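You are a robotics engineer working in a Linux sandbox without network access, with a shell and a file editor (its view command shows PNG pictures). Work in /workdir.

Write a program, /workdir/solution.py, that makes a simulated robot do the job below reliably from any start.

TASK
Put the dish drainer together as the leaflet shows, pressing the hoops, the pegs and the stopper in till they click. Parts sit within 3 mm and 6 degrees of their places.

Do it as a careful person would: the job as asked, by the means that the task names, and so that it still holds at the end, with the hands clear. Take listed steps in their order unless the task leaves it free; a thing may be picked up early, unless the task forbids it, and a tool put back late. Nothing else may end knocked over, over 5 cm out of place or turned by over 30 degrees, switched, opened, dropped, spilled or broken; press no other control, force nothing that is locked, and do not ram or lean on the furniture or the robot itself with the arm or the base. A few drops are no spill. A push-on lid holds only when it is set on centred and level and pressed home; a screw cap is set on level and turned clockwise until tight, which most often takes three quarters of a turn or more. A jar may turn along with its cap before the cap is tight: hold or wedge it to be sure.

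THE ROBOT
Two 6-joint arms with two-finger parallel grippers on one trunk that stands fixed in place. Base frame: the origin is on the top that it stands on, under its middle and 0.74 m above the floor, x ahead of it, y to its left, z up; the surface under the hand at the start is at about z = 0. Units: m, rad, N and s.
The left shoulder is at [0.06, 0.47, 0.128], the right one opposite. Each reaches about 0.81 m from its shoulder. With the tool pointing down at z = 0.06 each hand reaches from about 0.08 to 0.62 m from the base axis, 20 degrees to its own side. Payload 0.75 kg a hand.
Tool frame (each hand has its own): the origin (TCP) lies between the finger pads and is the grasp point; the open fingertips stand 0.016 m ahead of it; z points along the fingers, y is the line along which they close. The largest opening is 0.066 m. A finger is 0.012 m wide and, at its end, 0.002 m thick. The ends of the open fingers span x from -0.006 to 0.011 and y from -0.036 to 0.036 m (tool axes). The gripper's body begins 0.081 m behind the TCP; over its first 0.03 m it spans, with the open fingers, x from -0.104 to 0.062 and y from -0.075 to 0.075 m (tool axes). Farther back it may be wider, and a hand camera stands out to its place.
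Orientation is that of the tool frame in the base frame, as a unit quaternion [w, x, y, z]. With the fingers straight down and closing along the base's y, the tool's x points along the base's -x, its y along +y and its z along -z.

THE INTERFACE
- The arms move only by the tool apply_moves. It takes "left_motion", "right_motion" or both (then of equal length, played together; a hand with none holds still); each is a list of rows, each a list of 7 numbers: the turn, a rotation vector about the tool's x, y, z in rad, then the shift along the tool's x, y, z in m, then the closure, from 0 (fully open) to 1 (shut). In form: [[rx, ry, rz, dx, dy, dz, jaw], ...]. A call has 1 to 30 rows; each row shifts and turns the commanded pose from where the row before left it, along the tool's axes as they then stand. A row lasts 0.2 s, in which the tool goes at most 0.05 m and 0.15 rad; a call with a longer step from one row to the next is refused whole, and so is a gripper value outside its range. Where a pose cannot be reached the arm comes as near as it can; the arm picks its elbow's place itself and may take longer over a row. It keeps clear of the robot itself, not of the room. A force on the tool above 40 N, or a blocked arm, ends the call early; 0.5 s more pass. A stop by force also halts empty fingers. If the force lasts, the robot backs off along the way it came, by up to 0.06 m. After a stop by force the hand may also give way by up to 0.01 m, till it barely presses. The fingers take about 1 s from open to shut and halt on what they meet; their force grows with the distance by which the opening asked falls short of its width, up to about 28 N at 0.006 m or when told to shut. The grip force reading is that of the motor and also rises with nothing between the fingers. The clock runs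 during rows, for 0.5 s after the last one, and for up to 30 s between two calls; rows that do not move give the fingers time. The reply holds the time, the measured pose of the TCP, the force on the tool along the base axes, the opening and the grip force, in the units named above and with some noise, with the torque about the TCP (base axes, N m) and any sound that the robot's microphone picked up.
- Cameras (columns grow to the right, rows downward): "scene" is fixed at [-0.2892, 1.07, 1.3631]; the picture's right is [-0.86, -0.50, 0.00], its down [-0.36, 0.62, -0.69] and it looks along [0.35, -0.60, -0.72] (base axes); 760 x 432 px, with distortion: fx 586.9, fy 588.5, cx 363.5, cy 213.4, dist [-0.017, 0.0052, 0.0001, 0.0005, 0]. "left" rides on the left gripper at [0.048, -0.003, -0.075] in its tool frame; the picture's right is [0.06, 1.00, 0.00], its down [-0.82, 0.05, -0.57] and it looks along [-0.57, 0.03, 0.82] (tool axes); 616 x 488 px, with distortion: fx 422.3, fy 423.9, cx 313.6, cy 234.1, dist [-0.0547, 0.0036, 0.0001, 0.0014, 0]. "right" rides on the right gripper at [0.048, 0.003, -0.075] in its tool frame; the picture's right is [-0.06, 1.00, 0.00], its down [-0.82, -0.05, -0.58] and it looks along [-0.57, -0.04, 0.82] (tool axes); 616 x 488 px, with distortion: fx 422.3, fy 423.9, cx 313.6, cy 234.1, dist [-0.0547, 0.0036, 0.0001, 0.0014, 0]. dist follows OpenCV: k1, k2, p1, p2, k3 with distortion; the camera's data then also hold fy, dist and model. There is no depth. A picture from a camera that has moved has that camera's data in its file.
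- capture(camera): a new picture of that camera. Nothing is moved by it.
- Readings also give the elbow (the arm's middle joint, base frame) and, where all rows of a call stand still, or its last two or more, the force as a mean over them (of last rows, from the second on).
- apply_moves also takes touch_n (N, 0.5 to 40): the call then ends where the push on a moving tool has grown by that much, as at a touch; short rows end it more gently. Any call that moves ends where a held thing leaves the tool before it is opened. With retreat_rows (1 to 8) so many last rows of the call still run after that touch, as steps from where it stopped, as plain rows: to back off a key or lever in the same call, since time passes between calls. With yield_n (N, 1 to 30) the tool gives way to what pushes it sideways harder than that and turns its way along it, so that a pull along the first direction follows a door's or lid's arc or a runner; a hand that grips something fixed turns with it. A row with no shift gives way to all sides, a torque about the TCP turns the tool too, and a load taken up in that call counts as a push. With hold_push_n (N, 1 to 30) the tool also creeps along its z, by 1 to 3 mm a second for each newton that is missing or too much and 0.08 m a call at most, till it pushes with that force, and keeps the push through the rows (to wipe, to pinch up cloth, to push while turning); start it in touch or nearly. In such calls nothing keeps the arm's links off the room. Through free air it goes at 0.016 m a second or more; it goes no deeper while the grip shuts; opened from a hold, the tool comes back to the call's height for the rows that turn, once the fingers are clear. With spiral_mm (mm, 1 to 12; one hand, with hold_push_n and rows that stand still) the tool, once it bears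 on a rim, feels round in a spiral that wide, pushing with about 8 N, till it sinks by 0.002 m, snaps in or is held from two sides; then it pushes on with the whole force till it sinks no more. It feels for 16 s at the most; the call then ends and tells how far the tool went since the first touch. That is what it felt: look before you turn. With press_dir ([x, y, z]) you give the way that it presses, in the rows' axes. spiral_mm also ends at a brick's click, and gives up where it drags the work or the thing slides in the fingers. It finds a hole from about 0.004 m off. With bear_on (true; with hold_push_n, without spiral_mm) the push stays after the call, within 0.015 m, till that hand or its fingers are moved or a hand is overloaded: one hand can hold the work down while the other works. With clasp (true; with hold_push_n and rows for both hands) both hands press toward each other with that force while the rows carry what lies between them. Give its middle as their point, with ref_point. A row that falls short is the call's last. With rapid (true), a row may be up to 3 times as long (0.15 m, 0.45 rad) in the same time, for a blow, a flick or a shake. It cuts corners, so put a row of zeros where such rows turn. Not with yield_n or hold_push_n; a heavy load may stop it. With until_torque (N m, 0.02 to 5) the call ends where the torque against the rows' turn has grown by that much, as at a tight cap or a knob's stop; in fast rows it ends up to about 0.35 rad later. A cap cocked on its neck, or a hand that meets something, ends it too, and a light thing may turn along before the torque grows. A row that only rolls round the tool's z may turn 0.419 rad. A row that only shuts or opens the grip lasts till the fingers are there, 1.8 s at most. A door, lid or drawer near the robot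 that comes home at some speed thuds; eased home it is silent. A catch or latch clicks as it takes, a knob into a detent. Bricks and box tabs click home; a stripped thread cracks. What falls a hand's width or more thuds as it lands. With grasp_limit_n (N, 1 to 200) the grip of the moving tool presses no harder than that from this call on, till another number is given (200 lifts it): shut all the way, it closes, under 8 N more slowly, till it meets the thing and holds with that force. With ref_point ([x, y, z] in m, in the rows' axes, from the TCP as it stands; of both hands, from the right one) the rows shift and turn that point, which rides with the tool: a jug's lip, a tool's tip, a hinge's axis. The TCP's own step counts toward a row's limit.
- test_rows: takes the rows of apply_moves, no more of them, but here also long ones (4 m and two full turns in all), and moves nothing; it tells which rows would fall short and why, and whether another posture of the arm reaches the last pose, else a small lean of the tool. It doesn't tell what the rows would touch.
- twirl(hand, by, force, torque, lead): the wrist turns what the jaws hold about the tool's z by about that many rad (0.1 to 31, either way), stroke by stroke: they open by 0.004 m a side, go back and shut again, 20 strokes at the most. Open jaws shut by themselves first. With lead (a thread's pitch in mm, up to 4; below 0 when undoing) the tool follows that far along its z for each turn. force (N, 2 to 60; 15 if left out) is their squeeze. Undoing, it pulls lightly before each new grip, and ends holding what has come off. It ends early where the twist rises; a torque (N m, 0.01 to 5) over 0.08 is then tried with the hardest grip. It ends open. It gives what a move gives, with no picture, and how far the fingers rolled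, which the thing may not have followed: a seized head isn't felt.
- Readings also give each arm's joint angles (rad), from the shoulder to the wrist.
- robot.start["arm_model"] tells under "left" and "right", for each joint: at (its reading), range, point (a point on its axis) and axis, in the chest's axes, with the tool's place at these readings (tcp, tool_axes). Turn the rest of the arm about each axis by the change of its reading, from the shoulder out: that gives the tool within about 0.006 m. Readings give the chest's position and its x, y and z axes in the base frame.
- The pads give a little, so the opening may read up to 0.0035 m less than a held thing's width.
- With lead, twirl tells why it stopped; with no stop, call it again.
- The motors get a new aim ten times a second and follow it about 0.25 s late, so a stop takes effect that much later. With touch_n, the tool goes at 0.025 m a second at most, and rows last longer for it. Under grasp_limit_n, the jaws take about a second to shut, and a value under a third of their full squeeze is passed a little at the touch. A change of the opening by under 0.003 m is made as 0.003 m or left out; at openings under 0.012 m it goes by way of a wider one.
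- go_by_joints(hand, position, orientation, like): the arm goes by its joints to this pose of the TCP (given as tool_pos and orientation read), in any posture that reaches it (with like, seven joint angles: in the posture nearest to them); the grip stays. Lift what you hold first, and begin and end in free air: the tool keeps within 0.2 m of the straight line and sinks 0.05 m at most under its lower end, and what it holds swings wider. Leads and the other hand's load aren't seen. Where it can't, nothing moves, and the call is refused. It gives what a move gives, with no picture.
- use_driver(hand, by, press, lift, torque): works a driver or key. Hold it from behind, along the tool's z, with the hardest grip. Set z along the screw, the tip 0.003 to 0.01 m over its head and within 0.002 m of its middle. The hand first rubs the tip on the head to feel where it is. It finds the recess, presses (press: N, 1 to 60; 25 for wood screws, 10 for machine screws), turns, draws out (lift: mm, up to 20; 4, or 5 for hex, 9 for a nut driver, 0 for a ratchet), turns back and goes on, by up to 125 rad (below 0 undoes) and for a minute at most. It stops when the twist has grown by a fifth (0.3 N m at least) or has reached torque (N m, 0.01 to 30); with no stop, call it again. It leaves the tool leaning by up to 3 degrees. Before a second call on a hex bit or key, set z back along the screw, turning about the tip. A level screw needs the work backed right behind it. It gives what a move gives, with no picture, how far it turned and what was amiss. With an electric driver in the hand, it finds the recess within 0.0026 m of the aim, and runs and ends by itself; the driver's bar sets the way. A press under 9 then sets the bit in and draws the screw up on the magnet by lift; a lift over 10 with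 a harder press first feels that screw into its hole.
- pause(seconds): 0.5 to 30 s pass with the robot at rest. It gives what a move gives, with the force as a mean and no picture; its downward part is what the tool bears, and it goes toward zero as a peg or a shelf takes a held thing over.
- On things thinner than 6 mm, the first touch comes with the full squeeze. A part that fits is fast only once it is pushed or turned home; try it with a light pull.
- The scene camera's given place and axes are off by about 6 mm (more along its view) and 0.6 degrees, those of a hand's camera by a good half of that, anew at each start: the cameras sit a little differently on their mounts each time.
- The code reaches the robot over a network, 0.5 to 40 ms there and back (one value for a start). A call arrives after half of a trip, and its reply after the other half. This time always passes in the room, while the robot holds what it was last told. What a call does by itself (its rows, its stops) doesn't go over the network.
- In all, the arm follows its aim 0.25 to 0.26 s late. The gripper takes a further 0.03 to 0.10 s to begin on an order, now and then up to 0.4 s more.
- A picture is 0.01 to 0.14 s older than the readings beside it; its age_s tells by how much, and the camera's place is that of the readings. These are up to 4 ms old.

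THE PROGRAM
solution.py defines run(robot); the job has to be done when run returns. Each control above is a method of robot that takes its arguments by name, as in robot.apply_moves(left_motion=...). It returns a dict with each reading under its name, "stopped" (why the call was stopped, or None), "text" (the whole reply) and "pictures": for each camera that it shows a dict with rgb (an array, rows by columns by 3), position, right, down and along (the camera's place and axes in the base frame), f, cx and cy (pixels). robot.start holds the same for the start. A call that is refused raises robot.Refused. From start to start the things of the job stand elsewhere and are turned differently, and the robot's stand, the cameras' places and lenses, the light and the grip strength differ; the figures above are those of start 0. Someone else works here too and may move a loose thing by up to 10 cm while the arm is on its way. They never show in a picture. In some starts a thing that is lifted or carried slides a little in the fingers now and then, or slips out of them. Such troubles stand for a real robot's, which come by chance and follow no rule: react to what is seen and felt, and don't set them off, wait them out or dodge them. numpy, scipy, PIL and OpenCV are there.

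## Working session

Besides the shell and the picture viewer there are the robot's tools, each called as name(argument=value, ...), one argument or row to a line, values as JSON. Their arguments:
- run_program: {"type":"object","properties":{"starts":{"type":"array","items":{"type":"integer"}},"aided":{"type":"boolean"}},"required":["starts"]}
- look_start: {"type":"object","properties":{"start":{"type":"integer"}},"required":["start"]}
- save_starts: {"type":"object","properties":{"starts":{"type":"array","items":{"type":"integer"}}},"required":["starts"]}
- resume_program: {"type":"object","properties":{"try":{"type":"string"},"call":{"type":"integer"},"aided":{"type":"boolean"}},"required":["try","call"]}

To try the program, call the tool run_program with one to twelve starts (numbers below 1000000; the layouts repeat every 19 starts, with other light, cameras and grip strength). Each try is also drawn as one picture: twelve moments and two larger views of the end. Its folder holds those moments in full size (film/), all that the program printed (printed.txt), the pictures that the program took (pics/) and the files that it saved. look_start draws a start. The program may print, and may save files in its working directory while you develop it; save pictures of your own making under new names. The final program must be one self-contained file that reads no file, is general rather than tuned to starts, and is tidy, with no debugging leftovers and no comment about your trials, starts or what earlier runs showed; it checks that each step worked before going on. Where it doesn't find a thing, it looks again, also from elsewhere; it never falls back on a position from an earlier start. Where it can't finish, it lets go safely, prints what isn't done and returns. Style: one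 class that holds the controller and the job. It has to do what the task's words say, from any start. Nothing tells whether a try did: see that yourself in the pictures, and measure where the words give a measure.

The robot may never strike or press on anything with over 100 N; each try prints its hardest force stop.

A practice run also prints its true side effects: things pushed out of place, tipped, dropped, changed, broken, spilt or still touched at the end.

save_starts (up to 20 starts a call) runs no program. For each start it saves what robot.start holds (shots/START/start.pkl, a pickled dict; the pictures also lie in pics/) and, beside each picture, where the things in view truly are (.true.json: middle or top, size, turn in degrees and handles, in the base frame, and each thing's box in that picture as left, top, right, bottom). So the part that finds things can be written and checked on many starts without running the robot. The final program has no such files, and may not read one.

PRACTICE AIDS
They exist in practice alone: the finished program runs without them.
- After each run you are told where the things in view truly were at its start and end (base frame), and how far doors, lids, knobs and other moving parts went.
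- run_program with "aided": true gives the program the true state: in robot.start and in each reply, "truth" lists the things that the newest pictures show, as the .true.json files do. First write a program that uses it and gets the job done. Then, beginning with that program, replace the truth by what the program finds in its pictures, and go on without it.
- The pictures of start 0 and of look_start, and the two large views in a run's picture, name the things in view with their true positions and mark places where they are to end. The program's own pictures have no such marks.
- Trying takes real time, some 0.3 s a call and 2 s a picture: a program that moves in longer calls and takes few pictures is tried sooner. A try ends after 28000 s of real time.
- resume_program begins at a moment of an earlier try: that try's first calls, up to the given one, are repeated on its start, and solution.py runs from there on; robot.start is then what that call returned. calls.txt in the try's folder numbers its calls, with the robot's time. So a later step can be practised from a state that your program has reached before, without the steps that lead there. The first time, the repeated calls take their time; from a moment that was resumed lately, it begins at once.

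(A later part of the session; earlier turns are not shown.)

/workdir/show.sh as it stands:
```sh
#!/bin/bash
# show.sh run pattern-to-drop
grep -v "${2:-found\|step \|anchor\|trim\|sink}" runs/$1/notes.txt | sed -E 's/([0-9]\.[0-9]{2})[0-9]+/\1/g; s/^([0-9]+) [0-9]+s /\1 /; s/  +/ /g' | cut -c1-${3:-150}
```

run_program(
  starts=[9,10,12,13,14,15,16,17,18,30],
)

```text
start 9: the program ran to its end; ended at 1485 s after 807 calls; force stops 0; side effects: none; picture: runs/010_start9/film.png
truly, at the start (base frame, m): drainer base middle [0.382, 0.052, 0.018], turned -91.0 degrees; cutlery holder middle [0.537, -0.276, 0.053], turned 4.0 degrees; cutlery divider middle [0.339, -0.339, 0.066], turned -87.0 degrees; cutlery holder middle [0.4, -0.378, 0.057], turned 21.0 degrees; cutlery divider middle [0.269, -0.342, 0.066], turned -87.0 degrees; tall plate hoop middle [0.504, 0.376, 0.07], turned -6.0 degrees; tall plate hoop middle [0.459, 0.38, 0.07], turned -6.0 degrees; tall plate hoop middle [0.414, 0.385, 0.07], turned -6.0 degrees; low plate hoop middle [0.369, 0.389, 0.05], turned -6.0 degrees; low plate hoop middle [0.325, 0.394, 0.05], turned -6.0 degrees; low plate hoop middle [0.28, 0.398, 0.05], turned -6.0 degrees; low plate hoop middle [0.235, 0.403, 0.05], turned -6.0 degrees; glass peg middle [0.253, -0.22, 0.062], turned -87.0 degrees; glass peg middle [0.308, -0.217, 0.062], turned -87.0 degrees; glass peg middle [0.363, -0.214, 0.062], turned -87.0 degrees; glass peg middle [0.418, -0.212, 0.062], turned -87.0 degrees
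truly, at the end (base frame, m): drainer base middle [0.382, 0.052, 0.018], turned -91.0 degrees; cutlery holder middle [0.301, -0.08, 0.054], turned -91.0 degrees; cutlery divider middle [0.391, -0.081, 0.067], turned 89.0 degrees; cutlery holder middle [0.391, -0.082, 0.054], turned 89.0 degrees; cutlery divider middle [0.301, -0.08, 0.067], turned -91.0 degrees; tall plate hoop middle [0.334, 0.133, 0.081], turned -91.0 degrees; tall plate hoop middle [0.335, 0.168, 0.081], turned 89.0 degrees; tall plate hoop middle [0.336, 0.203, 0.081], turned -92.0 degrees; low plate hoop middle [0.33, -0.006, 0.061], turned 89.0 degrees; low plate hoop middle [0.333, 0.098, 0.061], turned 89.0 degrees; low plate hoop middle [0.332, 0.063, 0.061], turned 88.0 degrees; low plate hoop middle [0.331, 0.028, 0.061], turned 89.0 degrees; glass peg middle [0.47, 0.195, 0.073], turned 18.0 degrees; glass peg middle [0.469, 0.129, 0.073], turned -3.0 degrees; glass peg middle [0.467, 0.063, 0.073], turned -6.0 degrees; glass peg middle [0.465, -0.003, 0.073], turned -4.0 degrees
123 the stopper had to be moved into the open
669 the holder has shifted in the fingers
The drainer is put together.
MB 359 cpu 132 calls 807

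start 10: the program ran to its end; ended at 1520 s after 812 calls; force stops 0; side effects: none; picture: runs/010_start10/film.png
truly, at the start (base frame, m): drainer base middle [0.357, 0.052, 0.018], turned 84.0 degrees; cutlery holder middle [0.286, -0.405, 0.054], turned 68.0 degrees; cutlery divider middle [0.343, -0.31, 0.066], turned -90.0 degrees; cutlery holder middle [0.537, -0.306, 0.055], turned -116.0 degrees; cutlery divider middle [0.273, -0.31, 0.066], turned -90.0 degrees; tall plate hoop middle [0.509, 0.401, 0.07], turned 3.0 degrees; tall plate hoop middle [0.464, 0.399, 0.07], turned 3.0 degrees; tall plate hoop middle [0.419, 0.396, 0.07], turned 3.0 degrees; low plate hoop middle [0.374, 0.393, 0.05], turned 3.0 degrees; low plate hoop middle [0.329, 0.391, 0.05], turned 3.0 degrees; low plate hoop middle [0.285, 0.388, 0.05], turned 3.0 degrees; low plate hoop middle [0.24, 0.385, 0.05], turned 3.0 degrees; glass peg middle [0.263, -0.187, 0.062], turned -90.0 degrees; glass peg middle [0.318, -0.187, 0.062], turned -90.0 degrees; glass peg middle [0.373, -0.187, 0.062], turned -90.0 degrees; glass peg middle [0.428, -0.187, 0.062], turned -90.0 degrees
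truly, at the end (base frame, m): drainer base middle [0.357, 0.052, 0.018], turned 84.0 degrees; cutlery holder middle [0.449, 0.177, 0.054], turned 84.0 degrees; cutlery divider middle [0.359, 0.188, 0.067], turned -96.0 degrees; cutlery holder middle [0.359, 0.187, 0.054], turned 84.0 degrees; cutlery divider middle [0.449, 0.176, 0.067], turned 84.0 degrees; tall plate hoop middle [0.394, -0.067, 0.081], turned 84.0 degrees; tall plate hoop middle [0.398, -0.033, 0.081], turned 83.0 degrees; tall plate hoop middle [0.39, -0.102, 0.081], turned 84.0 degrees; low plate hoop middle [0.413, 0.106, 0.061], turned -96.0 degrees; low plate hoop middle [0.402, 0.002, 0.061], turned -96.0 degrees; low plate hoop middle [0.405, 0.037, 0.061], turned -96.0 degrees; low plate hoop middle [0.409, 0.072, 0.061], turned -96.0 degrees; glass peg middle [0.256, -0.082, 0.073], turned 53.0 degrees; glass peg middle [0.264, -0.017, 0.073], turned 93.0 degrees; glass peg middle [0.271, 0.049, 0.073], turned -64.0 degrees; glass peg middle [0.278, 0.114, 0.073], turned -126.0 degrees
661 the divider has moved
677 the divider does not show in the fingers
684 the divider has shifted in the fingers
The drainer is put together.
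MB 360 cpu 117 calls 812

start 12: the program ran to its end; ended at 1464 s after 803 calls; force stops 0; side effects: none; picture: runs/010_start12/film.png
truly, at the start (base frame, m): drainer base middle [0.303, 0.07, 0.018], turned -4.0 degrees; cutlery holder middle [0.469, -0.262, 0.057], turned -90.0 degrees; cutlery divider middle [0.344, -0.302, 0.066], turned -90.0 degrees; cutlery holder middle [0.505, -0.365, 0.057], turned -142.0 degrees; cutlery divider middle [0.274, -0.302, 0.066], turned -90.0 degrees; tall plate hoop middle [0.494, 0.403, 0.07], turned -4.0 degrees; tall plate hoop middle [0.449, 0.407, 0.07], turned -4.0 degrees; tall plate hoop middle [0.404, 0.41, 0.07], turned -4.0 degrees; low plate hoop middle [0.359, 0.414, 0.05], turned -4.0 degrees; low plate hoop middle [0.314, 0.417, 0.05], turned -4.0 degrees; low plate hoop middle [0.27, 0.421, 0.05], turned -4.0 degrees; low plate hoop middle [0.225, 0.424, 0.05], turned -4.0 degrees; glass peg middle [0.264, -0.179, 0.062], turned -90.0 degrees; glass peg middle [0.319, -0.179, 0.062], turned -90.0 degrees; glass peg middle [0.374, -0.179, 0.062], turned -90.0 degrees; glass peg middle [0.429, -0.179, 0.062], turned -90.0 degrees
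truly, at the end (base frame, m): drainer base middle [0.302, 0.07, 0.018], turned -4.0 degrees; cutlery holder middle [0.438, 0.073, 0.054], turned -4.0 degrees; cutlery divider middle [0.438, 0.073, 0.067], turned -4.0 degrees; cutlery holder middle [0.431, -0.017, 0.054], turned -3.0 degrees; cutlery divider middle [0.432, -0.018, 0.067], turned -3.0 degrees; tall plate hoop middle [0.219, 0.025, 0.082], turned 176.0 degrees; tall plate hoop middle [0.184, 0.027, 0.081], turned -4.0 degrees; tall plate hoop middle [0.149, 0.03, 0.081], turned 176.0 degrees; low plate hoop middle [0.359, 0.016, 0.061], turned 176.0 degrees; low plate hoop middle [0.254, 0.023, 0.061], turned -4.0 degrees; low plate hoop middle [0.289, 0.02, 0.061], turned -4.0 degrees; low plate hoop middle [0.324, 0.018, 0.061], turned 176.0 degrees; glass peg middle [0.163, 0.164, 0.073], turned 23.0 degrees; glass peg middle [0.229, 0.16, 0.073], turned -1.0 degrees; glass peg middle [0.295, 0.155, 0.073], turned 23.0 degrees; glass peg middle [0.361, 0.151, 0.073], turned 4.0 degrees
The drainer is put together.
MB 361 cpu 107 calls 803

start 13: the program ran to its end; ended at 11011 s after 4188 calls; force stops 17, the hardest at 49 N; side effects: none; picture: runs/010_start13/film.png
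truly, at the start (base frame, m): drainer base middle [0.392, 0.048, 0.018], turned -89.0 degrees; cutlery holder middle [0.421, -0.272, 0.057], turned -8.0 degrees; cutlery divider middle [0.334, -0.31, 0.066], turned -92.0 degrees; cutlery holder middle [0.267, -0.41, 0.054], turned 24.0 degrees; cutlery divider middle [0.264, -0.308, 0.066], turned -92.0 degrees; tall plate hoop middle [0.5, 0.376, 0.07], turned -3.0 degrees; tall plate hoop middle [0.455, 0.378, 0.07], turned -3.0 degrees; tall plate hoop middle [0.41, 0.38, 0.07], turned -3.0 degrees; low plate hoop middle [0.365, 0.383, 0.05], turned -3.0 degrees; low plate hoop middle [0.32, 0.385, 0.05], turned -3.0 degrees; low plate hoop middle [0.275, 0.387, 0.05], turned -3.0 degrees; low plate hoop middle [0.23, 0.389, 0.05], turned -3.0 degrees; glass peg middle [0.258, -0.185, 0.062], turned -92.0 degrees; glass peg middle [0.313, -0.186, 0.062], turned -92.0 degrees; glass peg middle [0.368, -0.188, 0.062], turned -92.0 degrees; glass peg middle [0.423, -0.19, 0.062], turned -92.0 degrees
truly, at the end (base frame, m): drainer base middle [0.376, 0.018, 0.018], turned -78.0 degrees; cutlery holder middle [0.416, -0.113, 0.054], turned 102.0 degrees; cutlery divider middle [0.416, -0.113, 0.067], turned 102.0 degrees; cutlery holder middle [0.326, -0.13, 0.054], turned 102.0 degrees; cutlery divider middle [0.326, -0.129, 0.067], turned -78.0 degrees; tall plate hoop middle [0.303, -0.313, 0.014], turned -171.0 degrees; tall plate hoop middle [0.301, 0.129, 0.081], turned -64.0 degrees; tall plate hoop middle [0.296, 0.151, 0.082], turned 102.0 degrees; low plate hoop middle [0.339, -0.051, 0.061], turned 102.0 degrees; low plate hoop middle [0.318, 0.052, 0.061], turned 101.0 degrees; low plate hoop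 middle [0.325, 0.018, 0.062], turned 102.0 degrees; low plate hoop middle [0.332, -0.017, 0.062], turned 102.0 degrees; glass peg middle [0.43, 0.177, 0.073], turned 45.0 degrees; glass peg middle [0.443, 0.112, 0.073], turned 34.0 degrees; glass peg middle [0.456, 0.048, 0.073], turned 44.0 degrees; glass peg middle [0.47, -0.017, 0.073], turned 18.0 degrees
75 no hand can get at the seat of the tall hoop
1381 the peg does not sit in its place
1508 the peg does not click
1539 the peg is not right down
1545 the peg does not sit in its place
1582 the left arm was stopped: stopped in row 5 (left hand): the 
1612 the left arm was stopped: stopped in row 9 (left hand): the 
1613 peg
1642 the left arm was stopped: stopped in row 6 (left hand): the 
1702 the left arm was stopped: stopped in row 20 (left hand): the
1706 the left arm was stopped: stopped in row 8 (left hand): the 
1710 the left arm was stopped: stopped in row 7 (left hand): the 
1714 the left arm was stopped: stopped in row 5 (left hand): the 
1718 the left arm was stopped: stopped in row 5 (left hand): the 
1722 the left arm was stopped: stopped in row 8 (left hand): the 
1723 peg
1752 the left arm was stopped: stopped in row 14 (left hand): the
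1782 the left arm was stopped: stopped in row 10 (left hand): the
2024 the left arm was stopped: stopped in row 9 (left hand): the 
2294 the left arm was stopped: stopped in row 4 (left hand): the 
2354 the left arm was stopped: stopped in row 11 (left hand): the
2365 the stopper does not sit in its place
2500 the stopper is not where it was
2654 the stopper is not where it was
2811 the left arm was stopped: stopped in row 13 (left hand): the
2855 the left arm was stopped: stopped in row 6 (left hand): the 
2893 the left arm was stopped: stopped in row 16 (left hand): the
3045 rack
3163 no stopper is to be seen
3170 the peg does not sit in its place
3391 the base is not where it was
3392 the left arm was stopped: stopped in row 8 (left hand): the 
3464 tray
3483 the right arm was stopped: stopped in row 20 (right hand): t
3547 the right arm was stopped: stopped in row 17 (right hand): t
3595 the peg is not where it was
3707 base
3786 no stopper is to be seen
3794 no stopper is to be seen
3802 no stopper is to be seen
3920 the tall hoop does not go into its seat
3934 no hand can get at the seat of the tall hoop
3971 no stopper is to be seen
4001 the tall hoop does not show in the fingers
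4135 no grip on the tall hoop reaches its seat
4135 no hand can get at the seat of the tall hoop
4170 no stopper is to be seen
4174 the tall hoop has moved
4174 no hand can get at the seat of the tall hoop
4181 no stopper is to be seen
4181 no hand can get at the seat of the tall hoop
4187 no stopper is to be seen
4187 no hand can get at the seat of the tall hoop
Not in place: stopper, peg, tall hoop
MB 441 cpu 4598 calls 4188

start 14: the program ran to its end; ended at 1439 s after 797 calls; force stops 0; side effects: none; picture: runs/010_start14/film.png
truly, at the start (base frame, m): drainer base middle [0.383, 0.063, 0.018], turned -91.0 degrees; cutlery holder middle [0.418, -0.271, 0.057], turned 68.0 degrees; cutlery divider middle [0.343, -0.31, 0.066], turned -90.0 degrees; cutlery holder middle [0.535, -0.4, 0.054], turned 58.0 degrees; cutlery divider middle [0.273, -0.31, 0.066], turned -90.0 degrees; tall plate hoop middle [0.501, 0.406, 0.07], turned -1.0 degrees; tall plate hoop middle [0.456, 0.407, 0.07], turned -1.0 degrees; tall plate hoop middle [0.411, 0.408, 0.07], turned -1.0 degrees; low plate hoop middle [0.366, 0.409, 0.05], turned -1.0 degrees; low plate hoop middle [0.321, 0.41, 0.05], turned -1.0 degrees; low plate hoop middle [0.276, 0.411, 0.05], turned -1.0 degrees; low plate hoop middle [0.231, 0.412, 0.05], turned -1.0 degrees; glass peg middle [0.263, -0.187, 0.062], turned -90.0 degrees; glass peg middle [0.318, -0.187, 0.062], turned -90.0 degrees; glass peg middle [0.373, -0.187, 0.062], turned -90.0 degrees; glass peg middle [0.428, -0.187, 0.062], turned -90.0 degrees
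truly, at the end (base frame, m): drainer base middle [0.383, 0.063, 0.018], turned -91.0 degrees; cutlery holder middle [0.394, -0.071, 0.054], turned -91.0 degrees; cutlery divider middle [0.394, -0.072, 0.067], turned 89.0 degrees; cutlery holder middle [0.304, -0.071, 0.054], turned -91.0 degrees; cutlery divider middle [0.304, -0.071, 0.067], turned -91.0 degrees; tall plate hoop middle [0.334, 0.144, 0.081], turned 89.0 degrees; tall plate hoop middle [0.335, 0.179, 0.081], turned 89.0 degrees; tall plate hoop middle [0.335, 0.214, 0.081], turned -91.0 degrees; low plate hoop middle [0.332, 0.004, 0.061], turned 89.0 degrees; low plate hoop middle [0.334, 0.109, 0.061], turned -91.0 degrees; low plate hoop middle [0.333, 0.074, 0.061], turned 89.0 degrees; low plate hoop middle [0.333, 0.039, 0.061], turned 89.0 degrees; glass peg middle [0.47, 0.207, 0.073], turned -101.0 degrees; glass peg middle [0.469, 0.141, 0.073], turned -23.0 degrees; glass peg middle [0.468, 0.075, 0.073], turned 17.0 degrees; glass peg middle [0.467, 0.009, 0.073], turned -3.0 degrees
The drainer is put together.
MB 339 cpu 100 calls 797

start 15: the program ran to its end; ended at 1334 s after 714 calls; force stops 0; side effects: none; picture: runs/010_start15/film.png
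truly, at the start (base frame, m): drainer base middle [0.327, -0.001, 0.018], turned -93.0 degrees; cutlery holder middle [0.234, -0.457, 0.054], turned 23.0 degrees; cutlery divider middle [0.288, -0.36, 0.066], turned -89.0 degrees; cutlery holder middle [0.459, -0.27, 0.057], turned 69.0 degrees; cutlery divider middle [0.218, -0.361, 0.066], turned -89.0 degrees; tall plate hoop middle [0.453, 0.341, 0.07], turned 5.0 degrees; tall plate hoop middle [0.408, 0.336, 0.07], turned 5.0 degrees; tall plate hoop middle [0.363, 0.332, 0.07], turned 5.0 degrees; low plate hoop middle [0.319, 0.328, 0.05], turned 5.0 degrees; low plate hoop middle [0.274, 0.324, 0.05], turned 5.0 degrees; low plate hoop middle [0.229, 0.319, 0.05], turned 5.0 degrees; low plate hoop middle [0.184, 0.315, 0.05], turned 5.0 degrees; glass peg middle [0.206, -0.238, 0.062], turned -89.0 degrees; glass peg middle [0.261, -0.237, 0.062], turned -89.0 degrees; glass peg middle [0.316, -0.237, 0.062], turned -89.0 degrees; glass peg middle [0.371, -0.236, 0.062], turned -89.0 degrees
truly, at the end (base frame, m): drainer base middle [0.326, -0.001, 0.018], turned -93.0 degrees; cutlery holder middle [0.241, -0.13, 0.054], turned -93.0 degrees; cutlery divider middle [0.33, -0.135, 0.067], turned -93.0 degrees; cutlery holder middle [0.33, -0.135, 0.054], turned 87.0 degrees; cutlery divider middle [0.241, -0.13, 0.067], turned -93.0 degrees; tall plate hoop middle [0.281, 0.082, 0.081], turned -93.0 degrees; tall plate hoop middle [0.283, 0.117, 0.081], turned -93.0 degrees; tall plate hoop middle [0.285, 0.152, 0.081], turned -93.0 degrees; low plate hoop middle [0.273, -0.058, 0.061], turned -94.0 degrees; low plate hoop middle [0.279, 0.047, 0.061], turned -93.0 degrees; low plate hoop middle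 [0.277, 0.012, 0.061], turned -93.0 degrees; low plate hoop middle [0.275, -0.023, 0.061], turned 87.0 degrees; glass peg middle [0.42, 0.139, 0.073], turned 14.0 degrees; glass peg middle [0.416, 0.073, 0.073], turned -7.0 degrees; glass peg middle [0.412, 0.007, 0.073], turned -80.0 degrees; glass peg middle [0.408, -0.059, 0.073], turned -82.0 degrees
The drainer is put together.
MB 360 cpu 108 calls 714

start 16: the program ran to its end; ended at 1494 s after 824 calls; force stops 0; side effects: none; picture: runs/010_start16/film.png
truly, at the start (base frame, m): drainer base middle [0.303, 0.067, 0.018], turned -19.0 degrees; cutlery holder middle [0.413, -0.321, 0.057], turned -131.0 degrees; cutlery divider middle [0.346, -0.308, 0.066], turned -87.0 degrees; cutlery holder middle [0.511, -0.372, 0.057], turned 178.0 degrees; cutlery divider middle [0.277, -0.311, 0.066], turned -87.0 degrees; tall plate hoop middle [0.502, 0.407, 0.07], turned 5.0 degrees; tall plate hoop middle [0.457, 0.403, 0.07], turned 5.0 degrees; tall plate hoop middle [0.412, 0.399, 0.07], turned 5.0 degrees; low plate hoop middle [0.368, 0.395, 0.05], turned 5.0 degrees; low plate hoop middle [0.323, 0.392, 0.05], turned 5.0 degrees; low plate hoop middle [0.278, 0.388, 0.05], turned 5.0 degrees; low plate hoop middle [0.233, 0.384, 0.05], turned 5.0 degrees; glass peg middle [0.261, -0.188, 0.062], turned -87.0 degrees; glass peg middle [0.316, -0.186, 0.062], turned -87.0 degrees; glass peg middle [0.371, -0.183, 0.062], turned -87.0 degrees; glass peg middle [0.426, -0.181, 0.062], turned -87.0 degrees
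truly, at the end (base frame, m): drainer base middle [0.303, 0.067, 0.018], turned -19.0 degrees; cutlery holder middle [0.405, -0.05, 0.054], turned -19.0 degrees; cutlery divider middle [0.405, -0.05, 0.067], turned 162.0 degrees; cutlery holder middle [0.434, 0.035, 0.054], turned 161.0 degrees; cutlery divider middle [0.434, 0.036, 0.067], turned 161.0 degrees; tall plate hoop middle [0.211, 0.045, 0.081], turned 161.0 degrees; tall plate hoop middle [0.178, 0.056, 0.081], turned 161.0 degrees; tall plate hoop middle [0.145, 0.068, 0.081], turned 161.0 degrees; low plate hoop middle [0.344, 0.0, 0.061], turned -19.0 degrees; low plate hoop middle [0.244, 0.034, 0.061], turned -19.0 degrees; low plate hoop middle [0.277, 0.022, 0.061], turned 161.0 degrees; low plate hoop middle [0.31, 0.011, 0.061], turned -19.0 degrees; glass peg middle [0.193, 0.194, 0.073], turned 30.0 degrees; glass peg middle [0.256, 0.172, 0.073], turned 7.0 degrees; glass peg middle [0.318, 0.151, 0.073], turned 30.0 degrees; glass peg middle [0.381, 0.13, 0.073], turned 9.0 degrees
429 the low hoop does not show in the fingers
437 the low hoop has shifted in the fingers
559 the tall hoop has shifted in the fingers
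The drainer is put together.
MB 359 cpu 111 calls 824

start 17: the program ran to its end; ended at 1517 s after 832 calls; force stops 0; side effects: none; picture: runs/010_start17/film.png
truly, at the start (base frame, m): drainer base middle [0.386, 0.062, 0.018], turned -87.0 degrees; cutlery holder middle [0.443, -0.296, 0.057], turned -22.0 degrees; cutlery divider middle [0.343, -0.31, 0.066], turned -90.0 degrees; cutlery holder middle [0.413, -0.387, 0.057], turned -95.0 degrees; cutlery divider middle [0.273, -0.31, 0.066], turned -90.0 degrees; tall plate hoop middle [0.5, 0.359, 0.07], turned -1.0 degrees; tall plate hoop middle [0.455, 0.36, 0.07], turned -1.0 degrees; tall plate hoop middle [0.41, 0.361, 0.07], turned -1.0 degrees; low plate hoop middle [0.365, 0.361, 0.05], turned -1.0 degrees; low plate hoop middle [0.32, 0.362, 0.05], turned -1.0 degrees; low plate hoop middle [0.275, 0.363, 0.05], turned -1.0 degrees; low plate hoop middle [0.23, 0.363, 0.05], turned -1.0 degrees; glass peg middle [0.263, -0.187, 0.062], turned -90.0 degrees; glass peg middle [0.318, -0.187, 0.062], turned -90.0 degrees; glass peg middle [0.373, -0.187, 0.062], turned -90.0 degrees; glass peg middle [0.428, -0.187, 0.062], turned -90.0 degrees
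truly, at the end (base frame, m): drainer base middle [0.386, 0.061, 0.018], turned -87.0 degrees; cutlery holder middle [0.407, -0.073, 0.054], turned 93.0 degrees; cutlery divider middle [0.407, -0.073, 0.067], turned 93.0 degrees; cutlery holder middle [0.316, -0.078, 0.054], turned 93.0 degrees; cutlery divider middle [0.316, -0.077, 0.067], turned 93.0 degrees; tall plate hoop middle [0.331, 0.138, 0.081], turned -86.0 degrees; tall plate hoop middle [0.329, 0.173, 0.081], turned 93.0 degrees; tall plate hoop middle [0.327, 0.208, 0.081], turned -87.0 degrees; low plate hoop middle [0.339, -0.002, 0.061], turned 93.0 degrees; low plate hoop middle [0.333, 0.103, 0.061], turned -87.0 degrees; low plate hoop middle [0.335, 0.068, 0.061], turned -87.0 degrees; low plate hoop middle [0.337, 0.033, 0.061], turned 93.0 degrees; glass peg middle [0.462, 0.211, 0.073], turned 3.0 degrees; glass peg middle [0.466, 0.145, 0.073], turned -19.0 degrees; glass peg middle [0.47, 0.079, 0.073], turned 1.0 degrees; glass peg middle [0.474, 0.013, 0.073], turned 0.0 degrees
123 the stopper had to be moved into the open
The drainer is put together.
MB 334 cpu 116 calls 832

start 18: the program ran to its end; ended at 1446 s after 832 calls; force stops 2, the hardest at 41 N; side effects: none; picture: runs/010_start18/film.png
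truly, at the start (base frame, m): drainer base middle [0.282, -0.013, 0.018], turned -171.0 degrees; cutlery holder middle [0.349, -0.287, 0.057], turned -102.0 degrees; cutlery divider middle [0.286, -0.359, 0.066], turned -86.0 degrees; cutlery holder middle [0.459, -0.309, 0.057], turned -43.0 degrees; cutlery divider middle [0.216, -0.364, 0.066], turned -86.0 degrees; tall plate hoop middle [0.447, 0.308, 0.07], turned -9.0 degrees; tall plate hoop middle [0.402, 0.316, 0.07], turned -9.0 degrees; tall plate hoop middle [0.358, 0.323, 0.07], turned -9.0 degrees; low plate hoop middle [0.313, 0.33, 0.05], turned -9.0 degrees; low plate hoop middle [0.269, 0.337, 0.05], turned -9.0 degrees; low plate hoop middle [0.224, 0.345, 0.05], turned -9.0 degrees; low plate hoop middle [0.18, 0.352, 0.05], turned -9.0 degrees; glass peg middle [0.198, -0.242, 0.062], turned -86.0 degrees; glass peg middle [0.253, -0.238, 0.062], turned -86.0 degrees; glass peg middle [0.308, -0.235, 0.062], turned -86.0 degrees; glass peg middle [0.363, -0.231, 0.062], turned -86.0 degrees
truly, at the end (base frame, m): drainer base middle [0.282, -0.013, 0.018], turned -171.0 degrees; cutlery holder middle [0.151, -0.047, 0.054], turned 9.0 degrees; cutlery divider middle [0.152, -0.047, 0.067], turned -171.0 degrees; cutlery holder middle [0.137, 0.042, 0.054], turned 9.0 degrees; cutlery divider middle [0.137, 0.042, 0.067], turned -171.0 degrees; tall plate hoop middle [0.422, 0.061, 0.081], turned 9.0 degrees; tall plate hoop middle [0.387, 0.055, 0.081], turned 9.0 degrees; tall plate hoop middle [0.353, 0.049, 0.081], turned -171.0 degrees; low plate hoop middle [0.214, 0.026, 0.061], turned 9.0 degrees; low plate hoop middle [0.318, 0.044, 0.061], turned 9.0 degrees; low plate hoop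 middle [0.284, 0.038, 0.061], turned 9.0 degrees; low plate hoop middle [0.249, 0.032, 0.061], turned -170.0 degrees; glass peg middle [0.374, -0.084, 0.073], turned 140.0 degrees; glass peg middle [0.439, -0.073, 0.073], turned 158.0 degrees; glass peg middle [0.308, -0.095, 0.073], turned -2.0 degrees; glass peg middle [0.243, -0.106, 0.073], turned -159.0 degrees
687 the right arm was stopped: stopped in row 4 (right hand): th
The drainer is put together.
MB 360 cpu 104 calls 832

start 30: the program ran to its end; ended at 1531 s after 809 calls; force stops 0; side effects: none; picture: runs/010_start30/film.png
truly, at the start (base frame, m): drainer base middle [0.382, 0.07, 0.018], turned -95.0 degrees; cutlery holder middle [0.429, -0.26, 0.057], turned -122.0 degrees; cutlery divider middle [0.343, -0.31, 0.066], turned -90.0 degrees; cutlery holder middle [0.508, -0.409, 0.054], turned 22.0 degrees; cutlery divider middle [0.273, -0.31, 0.066], turned -90.0 degrees; tall plate hoop middle [0.512, 0.375, 0.07], turned -1.0 degrees; tall plate hoop middle [0.467, 0.376, 0.07], turned -1.0 degrees; tall plate hoop middle [0.422, 0.377, 0.07], turned -1.0 degrees; low plate hoop middle [0.377, 0.378, 0.05], turned -1.0 degrees; low plate hoop middle [0.332, 0.379, 0.05], turned -1.0 degrees; low plate hoop middle [0.287, 0.379, 0.05], turned -1.0 degrees; low plate hoop middle [0.242, 0.38, 0.05], turned -1.0 degrees; glass peg middle [0.263, -0.187, 0.062], turned -90.0 degrees; glass peg middle [0.318, -0.187, 0.062], turned -90.0 degrees; glass peg middle [0.373, -0.187, 0.062], turned -90.0 degrees; glass peg middle [0.428, -0.187, 0.062], turned -90.0 degrees
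truly, at the end (base frame, m): drainer base middle [0.382, 0.07, 0.018], turned -95.0 degrees; cutlery holder middle [0.382, -0.065, 0.054], turned -96.0 degrees; cutlery divider middle [0.382, -0.066, 0.067], turned 84.0 degrees; cutlery holder middle [0.293, -0.056, 0.054], turned -96.0 degrees; cutlery divider middle [0.293, -0.056, 0.067], turned -96.0 degrees; tall plate hoop middle [0.34, 0.154, 0.081], turned -95.0 degrees; tall plate hoop middle [0.344, 0.189, 0.081], turned -95.0 degrees; tall plate hoop middle [0.347, 0.224, 0.081], turned -96.0 degrees; low plate hoop middle [0.327, 0.015, 0.061], turned -95.0 degrees; low plate hoop middle [0.337, 0.119, 0.061], turned 85.0 degrees; low plate hoop middle [0.334, 0.085, 0.061], turned -95.0 degrees; low plate hoop middle [0.33, 0.05, 0.061], turned 85.0 degrees; glass peg middle [0.481, 0.206, 0.073], turned 14.0 degrees; glass peg middle [0.475, 0.14, 0.073], turned -7.0 degrees; glass peg middle [0.468, 0.075, 0.073], turned 14.0 degrees; glass peg middle [0.462, 0.009, 0.073], turned -126.0 degrees
119 the stopper had to be moved into the open
133 the stopper does not show in the fingers
641 the holder has shifted in the fingers
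The drainer is put together.
MB 360 cpu 118 calls 809
```

```bash
cd /workdir; ls runs/010_start13 runs/010_start13/film | head -40; ./show.sh 010_start13 'step \|anchor\|trim\|sink' 170 | sed -n 1,60p
```

```text
runs/010_start13:
calls.txt
film
film.png
log.pkl
notes.txt
pics
printed.txt
solution.py

runs/010_start13/film:
00_0s.png
01_125s.png
02_489s.png
03_1044s.png
04_1632s.png
05_2496s.png
06_3801s.png
07_4700s.png
08_5785s.png
09_7114s.png
10_9256s.png
11_11011s.png
21 cal left 9 off [ 0. -0.55 0.01 -2.3 1.12 -4.24] mount [-0.65 -0.42 -4.24] [-0.04 0. -0.06] root [0. 0. 0.76] base [382.17 41.42] -90.31 rms 1.16 37s
40 cal right 9 off [-0.12 0.11 0.09 -0.51 1.89 -2.41] mount [ 2.96 5.3 -2. ] [ 0.21 0.45 -0.08] root [-0.87 -0.76 0.98] base [387.38 45.48] -89.73 rms 0.96 76s
40 leaflet 193 0.91 [0.55 0.06 0. ]
52 board rack 487 0.59
52 found low hoop [225.5 388.31 50.44] [ 0. -0.01 1. ]
52 found low hoop [270.36 385.5 50.3 ] [0. 0. 1.]
52 found low hoop [315.22 383.04 49.92] [ 0.01 -0.01 1. ]
52 found low hoop [360.31 380.38 49.86] [ 0. -0. 1.]
52 found tall hoop [405.27 378.06 70.07] [ 0. -0. 1.]
52 found tall hoop [450.3 375.61 69.95] [-0. -0. 1.]
52 found tall hoop [495.36 373.14 69.9 ] [ 0. -0. 1.]
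65 board tray 401 0.76
65 found peg [ 252.11 -186.15 62.28] [-0. 0. 1.]
65 found peg [ 307.11 -188.3 62.21] [-0. 0. 1.]
65 found peg [ 362.16 -190.65 62.32] [0. 0. 1.]
65 found peg [ 417. -192.93 62.28] [-0. 0. 1.]
65 found divider [ 257.13 -309.52 66.85] [-0. 0. 1.]
65 found divider [ 327.08 -312.22 66.32] [0. 0. 1.]
66 hunt holder 638 0.92 [ 413.66 -274.75 57.64]
66 found holder [ 413.66 -274.75 57.64] [-0. -0. 1.]
66 hunt holder 383 0.93 [ 258.91 -411.49 54.84]
66 found holder [ 258.91 -411.49 54.84] [-0.01 -0.15 0.99]
66 hunt stopper 168 0.91 [ 546.25 -187.17 12.28]
66 found stopper [ 546.25 -187.17 12.28] [-0.51 0.8 -0.33]
72 hunt holder 872 0.85 [ 413.75 -274.69 57.56]
72 found holder [ 413.75 -274.69 57.56] [-0. -0. 1.]
78 hunt holder 667 0.9 [ 258.98 -411.59 54.49]
78 found holder [ 258.98 -411.59 54.49] [-0.01 -0.15 0.99]
84 hunt stopper 291 0.86 [ 546.77 -187.15 12.13]
84 found stopper [ 546.77 -187.15 12.13] [-0.51 0.8 -0.33]
84 ===== stopper 0
84 pick stopper right 2.97 w28 at [ 10.05 0. -10.14] tilt 105
87 refit stopper 40 0.93 [-0.34 -0.06 0.08 -1.01 -0.76 -0.28]
93 at grip [ 0.14 0.82 -0.11 -0.29 0.05 0.11]
94 shut 0.02 0.02 33.1 [ 0.15 1.32 -0.12 -0.19 -0. 0.02]
95 pass left 2.25 w14 at [ 6.01 0. 17.13] tilt 45
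100 refit stopper 44 0.66 [-0.29 0.03 0.06 0.65 1.46 0.41]
100 search 45 0.67 [-0.27 -0. 0.02 0.66 1.48 0.42]
103 refit stopper 32 0.89 [ 0.59 0.34 1.02 -0.02 -0.82 0.44]
107 at grip [ 0.19 0.68 -0.79 -0.03 -0.08 0.05]
108 shut 0.01 0.01 33.2 [-0.21 -0.03 -0.46 -0.1 -0.2 -0.29]
120 refit stopper 77 0.72 [-0.59 -0.74 -0.4 1.4 -0.77 -0. ]
123 dip 2.29 1.9 [-0.15 0.31 8.8 -0.35 0.09 0.53]
124 dip 0.84 2.8 [ 0.32 0.2 7.34 -0.34 0.01 0.34]
125 dip -1.53 2.1 [-0.57 0.17 4.97 -0.74 0.32 0.73]
127 press 3.29 [-3.6 5.6 6.6] [ 0.13 0.57 -0.42 -0.26 -0.07 0.35] 12.5 [ 0.06 0.69 1.79 -0.19 0.05 -0.02]
128 press 3.02 [-9.5 10.1 9.5] [ 1.18 1.97 -2.42 -3.95 2.97 3. ] 12.5 [-0.01 0.68 1.53 -0.33 0.02 -0.09]
129 press 2.73 [-4. 5.7 13.8] [ -1.21 1.25 -0.6 7.89 -2.42 -11.9 ] 12.5 [ 0.08 0.79 1.23 -0.25 0.12 0.32]
130 press 2.69 [-7.3 7.8 14.7] [ 0.27 1.7 -0.54 -1.15 -0.92 1.45] 12.5 [ 0.06 0.79 1.2 -0.19 0.05 -0.02]
131 # ['heard: snap']
131 press 1.71 [-2.1 2.3 17.1] [ 0.39 3.2 -0.03 -5.54 -1.33 21.88] 12.5 [ 0.08 0.75 0.22 0.37 0.24 -0.74]
132 press 1.37 [ 0.3 -0.6 20.9] [ 1.19 3.52 2.26 -14.89 -4.46 22.4 ] 12.5 [ 0.38 0.59 -0.12 0.03 -0.08 -0.47]
136 refit stopper 33 0.92 [ 0.26 -0.02 0.19 0.31 -1.01 -0. ]
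136 check [ 0.26 -0.02 0.19 0.31 -1.01 -0. ]
136 ===== peg 1
136 pick peg left 0.63 w13 at [-1.06 0. 41.06] tilt 45
140 refit peg 26 0.96 [ 0.33 0.29 0.59 -0.09 0.09 -0. ]
144 at grip [ 0.48 -0.09 1.07 0.09 0.02 0.15]
145 shut 0.01 0.01 33.4 [0.45 0.01 1.28 0.14 0.11 0.12]
155 refit peg 114 0.89 [ 0.65 -0.08 -0.66 0.04 -0.28 -0. ]
```

```bash
cd /workdir; grep -n "=====\|SETBACK\|DEAD\|lost\|MOVED\|blocked\|fingertips" runs/010_start13/notes.txt | sed -E 's/ [0-9]+s / /' | cut -c1-130 | sed -n 1,60p; head -5 runs/010_start13/printed.txt
```

```text
40:84 ===== stopper 0
80:136 ===== peg 1
111:173 ===== peg 2
135:207 ===== peg 3
184:252 ===== peg 4
217:289 ===== low hoop 5
254:330 fingertips left 0.0 [0.34 0.09 0.1 ]
274:348 ===== low hoop 6
301:384 fingertips left 0.0 [0.34 0.06 0.1 ]
318:400 ===== low hoop 7
352:438 ===== low hoop 8
383:475 ===== tall hoop 9
413:510 ===== tall hoop 10
441:544 ===== tall hoop 11
468:578 ===== holder 12
499:613 ===== holder 13
526:645 ===== divider 14
588:697 ===== divider 15
683:777 ===== tall hoop 9
819:940 MOVED base [-1.83 10.48  0.    0.    0.   -0.38]
846:984 fingertips left 0.0 [0.34 0.2  0.14]
867:1007 ===== stopper 0
873:1014 ===== peg 1
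879:1021 ===== peg 2
885:1027 ===== peg 3
891:1033 ===== peg 4
897:1040 ===== low hoop 6
923:1082 MOVED base [-2.06  0.6   0.    0.    0.    0.15]
1075:1266 ===== low hoop 7
1081:1272 ===== tall hoop 10
1084:1275 SETBACK the left arm was stopped: stopped in row 15 (left hand): the force on the tool passed its limit at 40 N (the rea
1125:1320 ===== tall hoop 10
1131:1326 SETBACK the tall hoop does not sit in its place
1179:1375 ===== tall hoop 10
1180:1375 DEAD END no hand can get at the seat of the tall hoop
1181:1375 ===== peg 1
1186:1381 SETBACK the peg does not sit in its place
1218:1412 ===== peg 1
1266:1455 fingertips left 0.0 [0.47 0.2  0.13]
1282:1473 fingertips left 0.0 [0.47 0.2  0.13]
1300:1493 fingertips left 0.0 [0.47 0.2  0.13]
1315:1508 SETBACK the peg does not click
1316:1508 ===== peg 1
1322:1517 fingertips left 0.0 [0.47 0.21 0.13]
1339:1539 SETBACK the peg is not right down
1340:1539 ===== peg 1
1345:1545 SETBACK the peg does not sit in its place
1376:1573 ===== peg 1
1383:1582 SETBACK the left arm was stopped: stopped in row 5 (left hand): the force on the tool passed its limit at 40 N (the read
1399:1611 ===== peg 1
1401:1612 SETBACK the left arm was stopped: stopped in row 9 (left hand): the held thing left the tool; the commanded pose is now 
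1402:1613 lost peg [0.34 0.26 0.22]
1425:1642 SETBACK the left arm was stopped: stopped in row 6 (left hand): the force on the tool passed its limit at 49 N (the read
1472:1693 ===== peg 1
1479:1702 SETBACK the left arm was stopped: stopped in row 20 (left hand): the force on the tool passed its limit at 40 N (the rea
1480:1706    # ['stopped in row 8 (left hand): the arm was blocked; the commanded pose is now the measured one']
1481:1706 SETBACK the left arm was stopped: stopped in row 8 (left hand): the arm was blocked; the commanded pose is now the measu
1482:1710    # ['stopped in row 7 (left hand): the arm was blocked; the commanded pose is now the measured one']
1483:1710 SETBACK the left arm was stopped: stopped in row 7 (left hand): the arm was blocked; the commanded pose is now the measu
1485:1714 SETBACK the left arm was stopped: stopped in row 5 (left hand): the force on the tool passed its limit at 40 N (the read
940 base
1082 base
1275 the left arm was stopped: stopped in row 15 (left hand): the
1326 the tall hoop does not sit in its place
1375 no hand can get at the seat of the tall hoop
```

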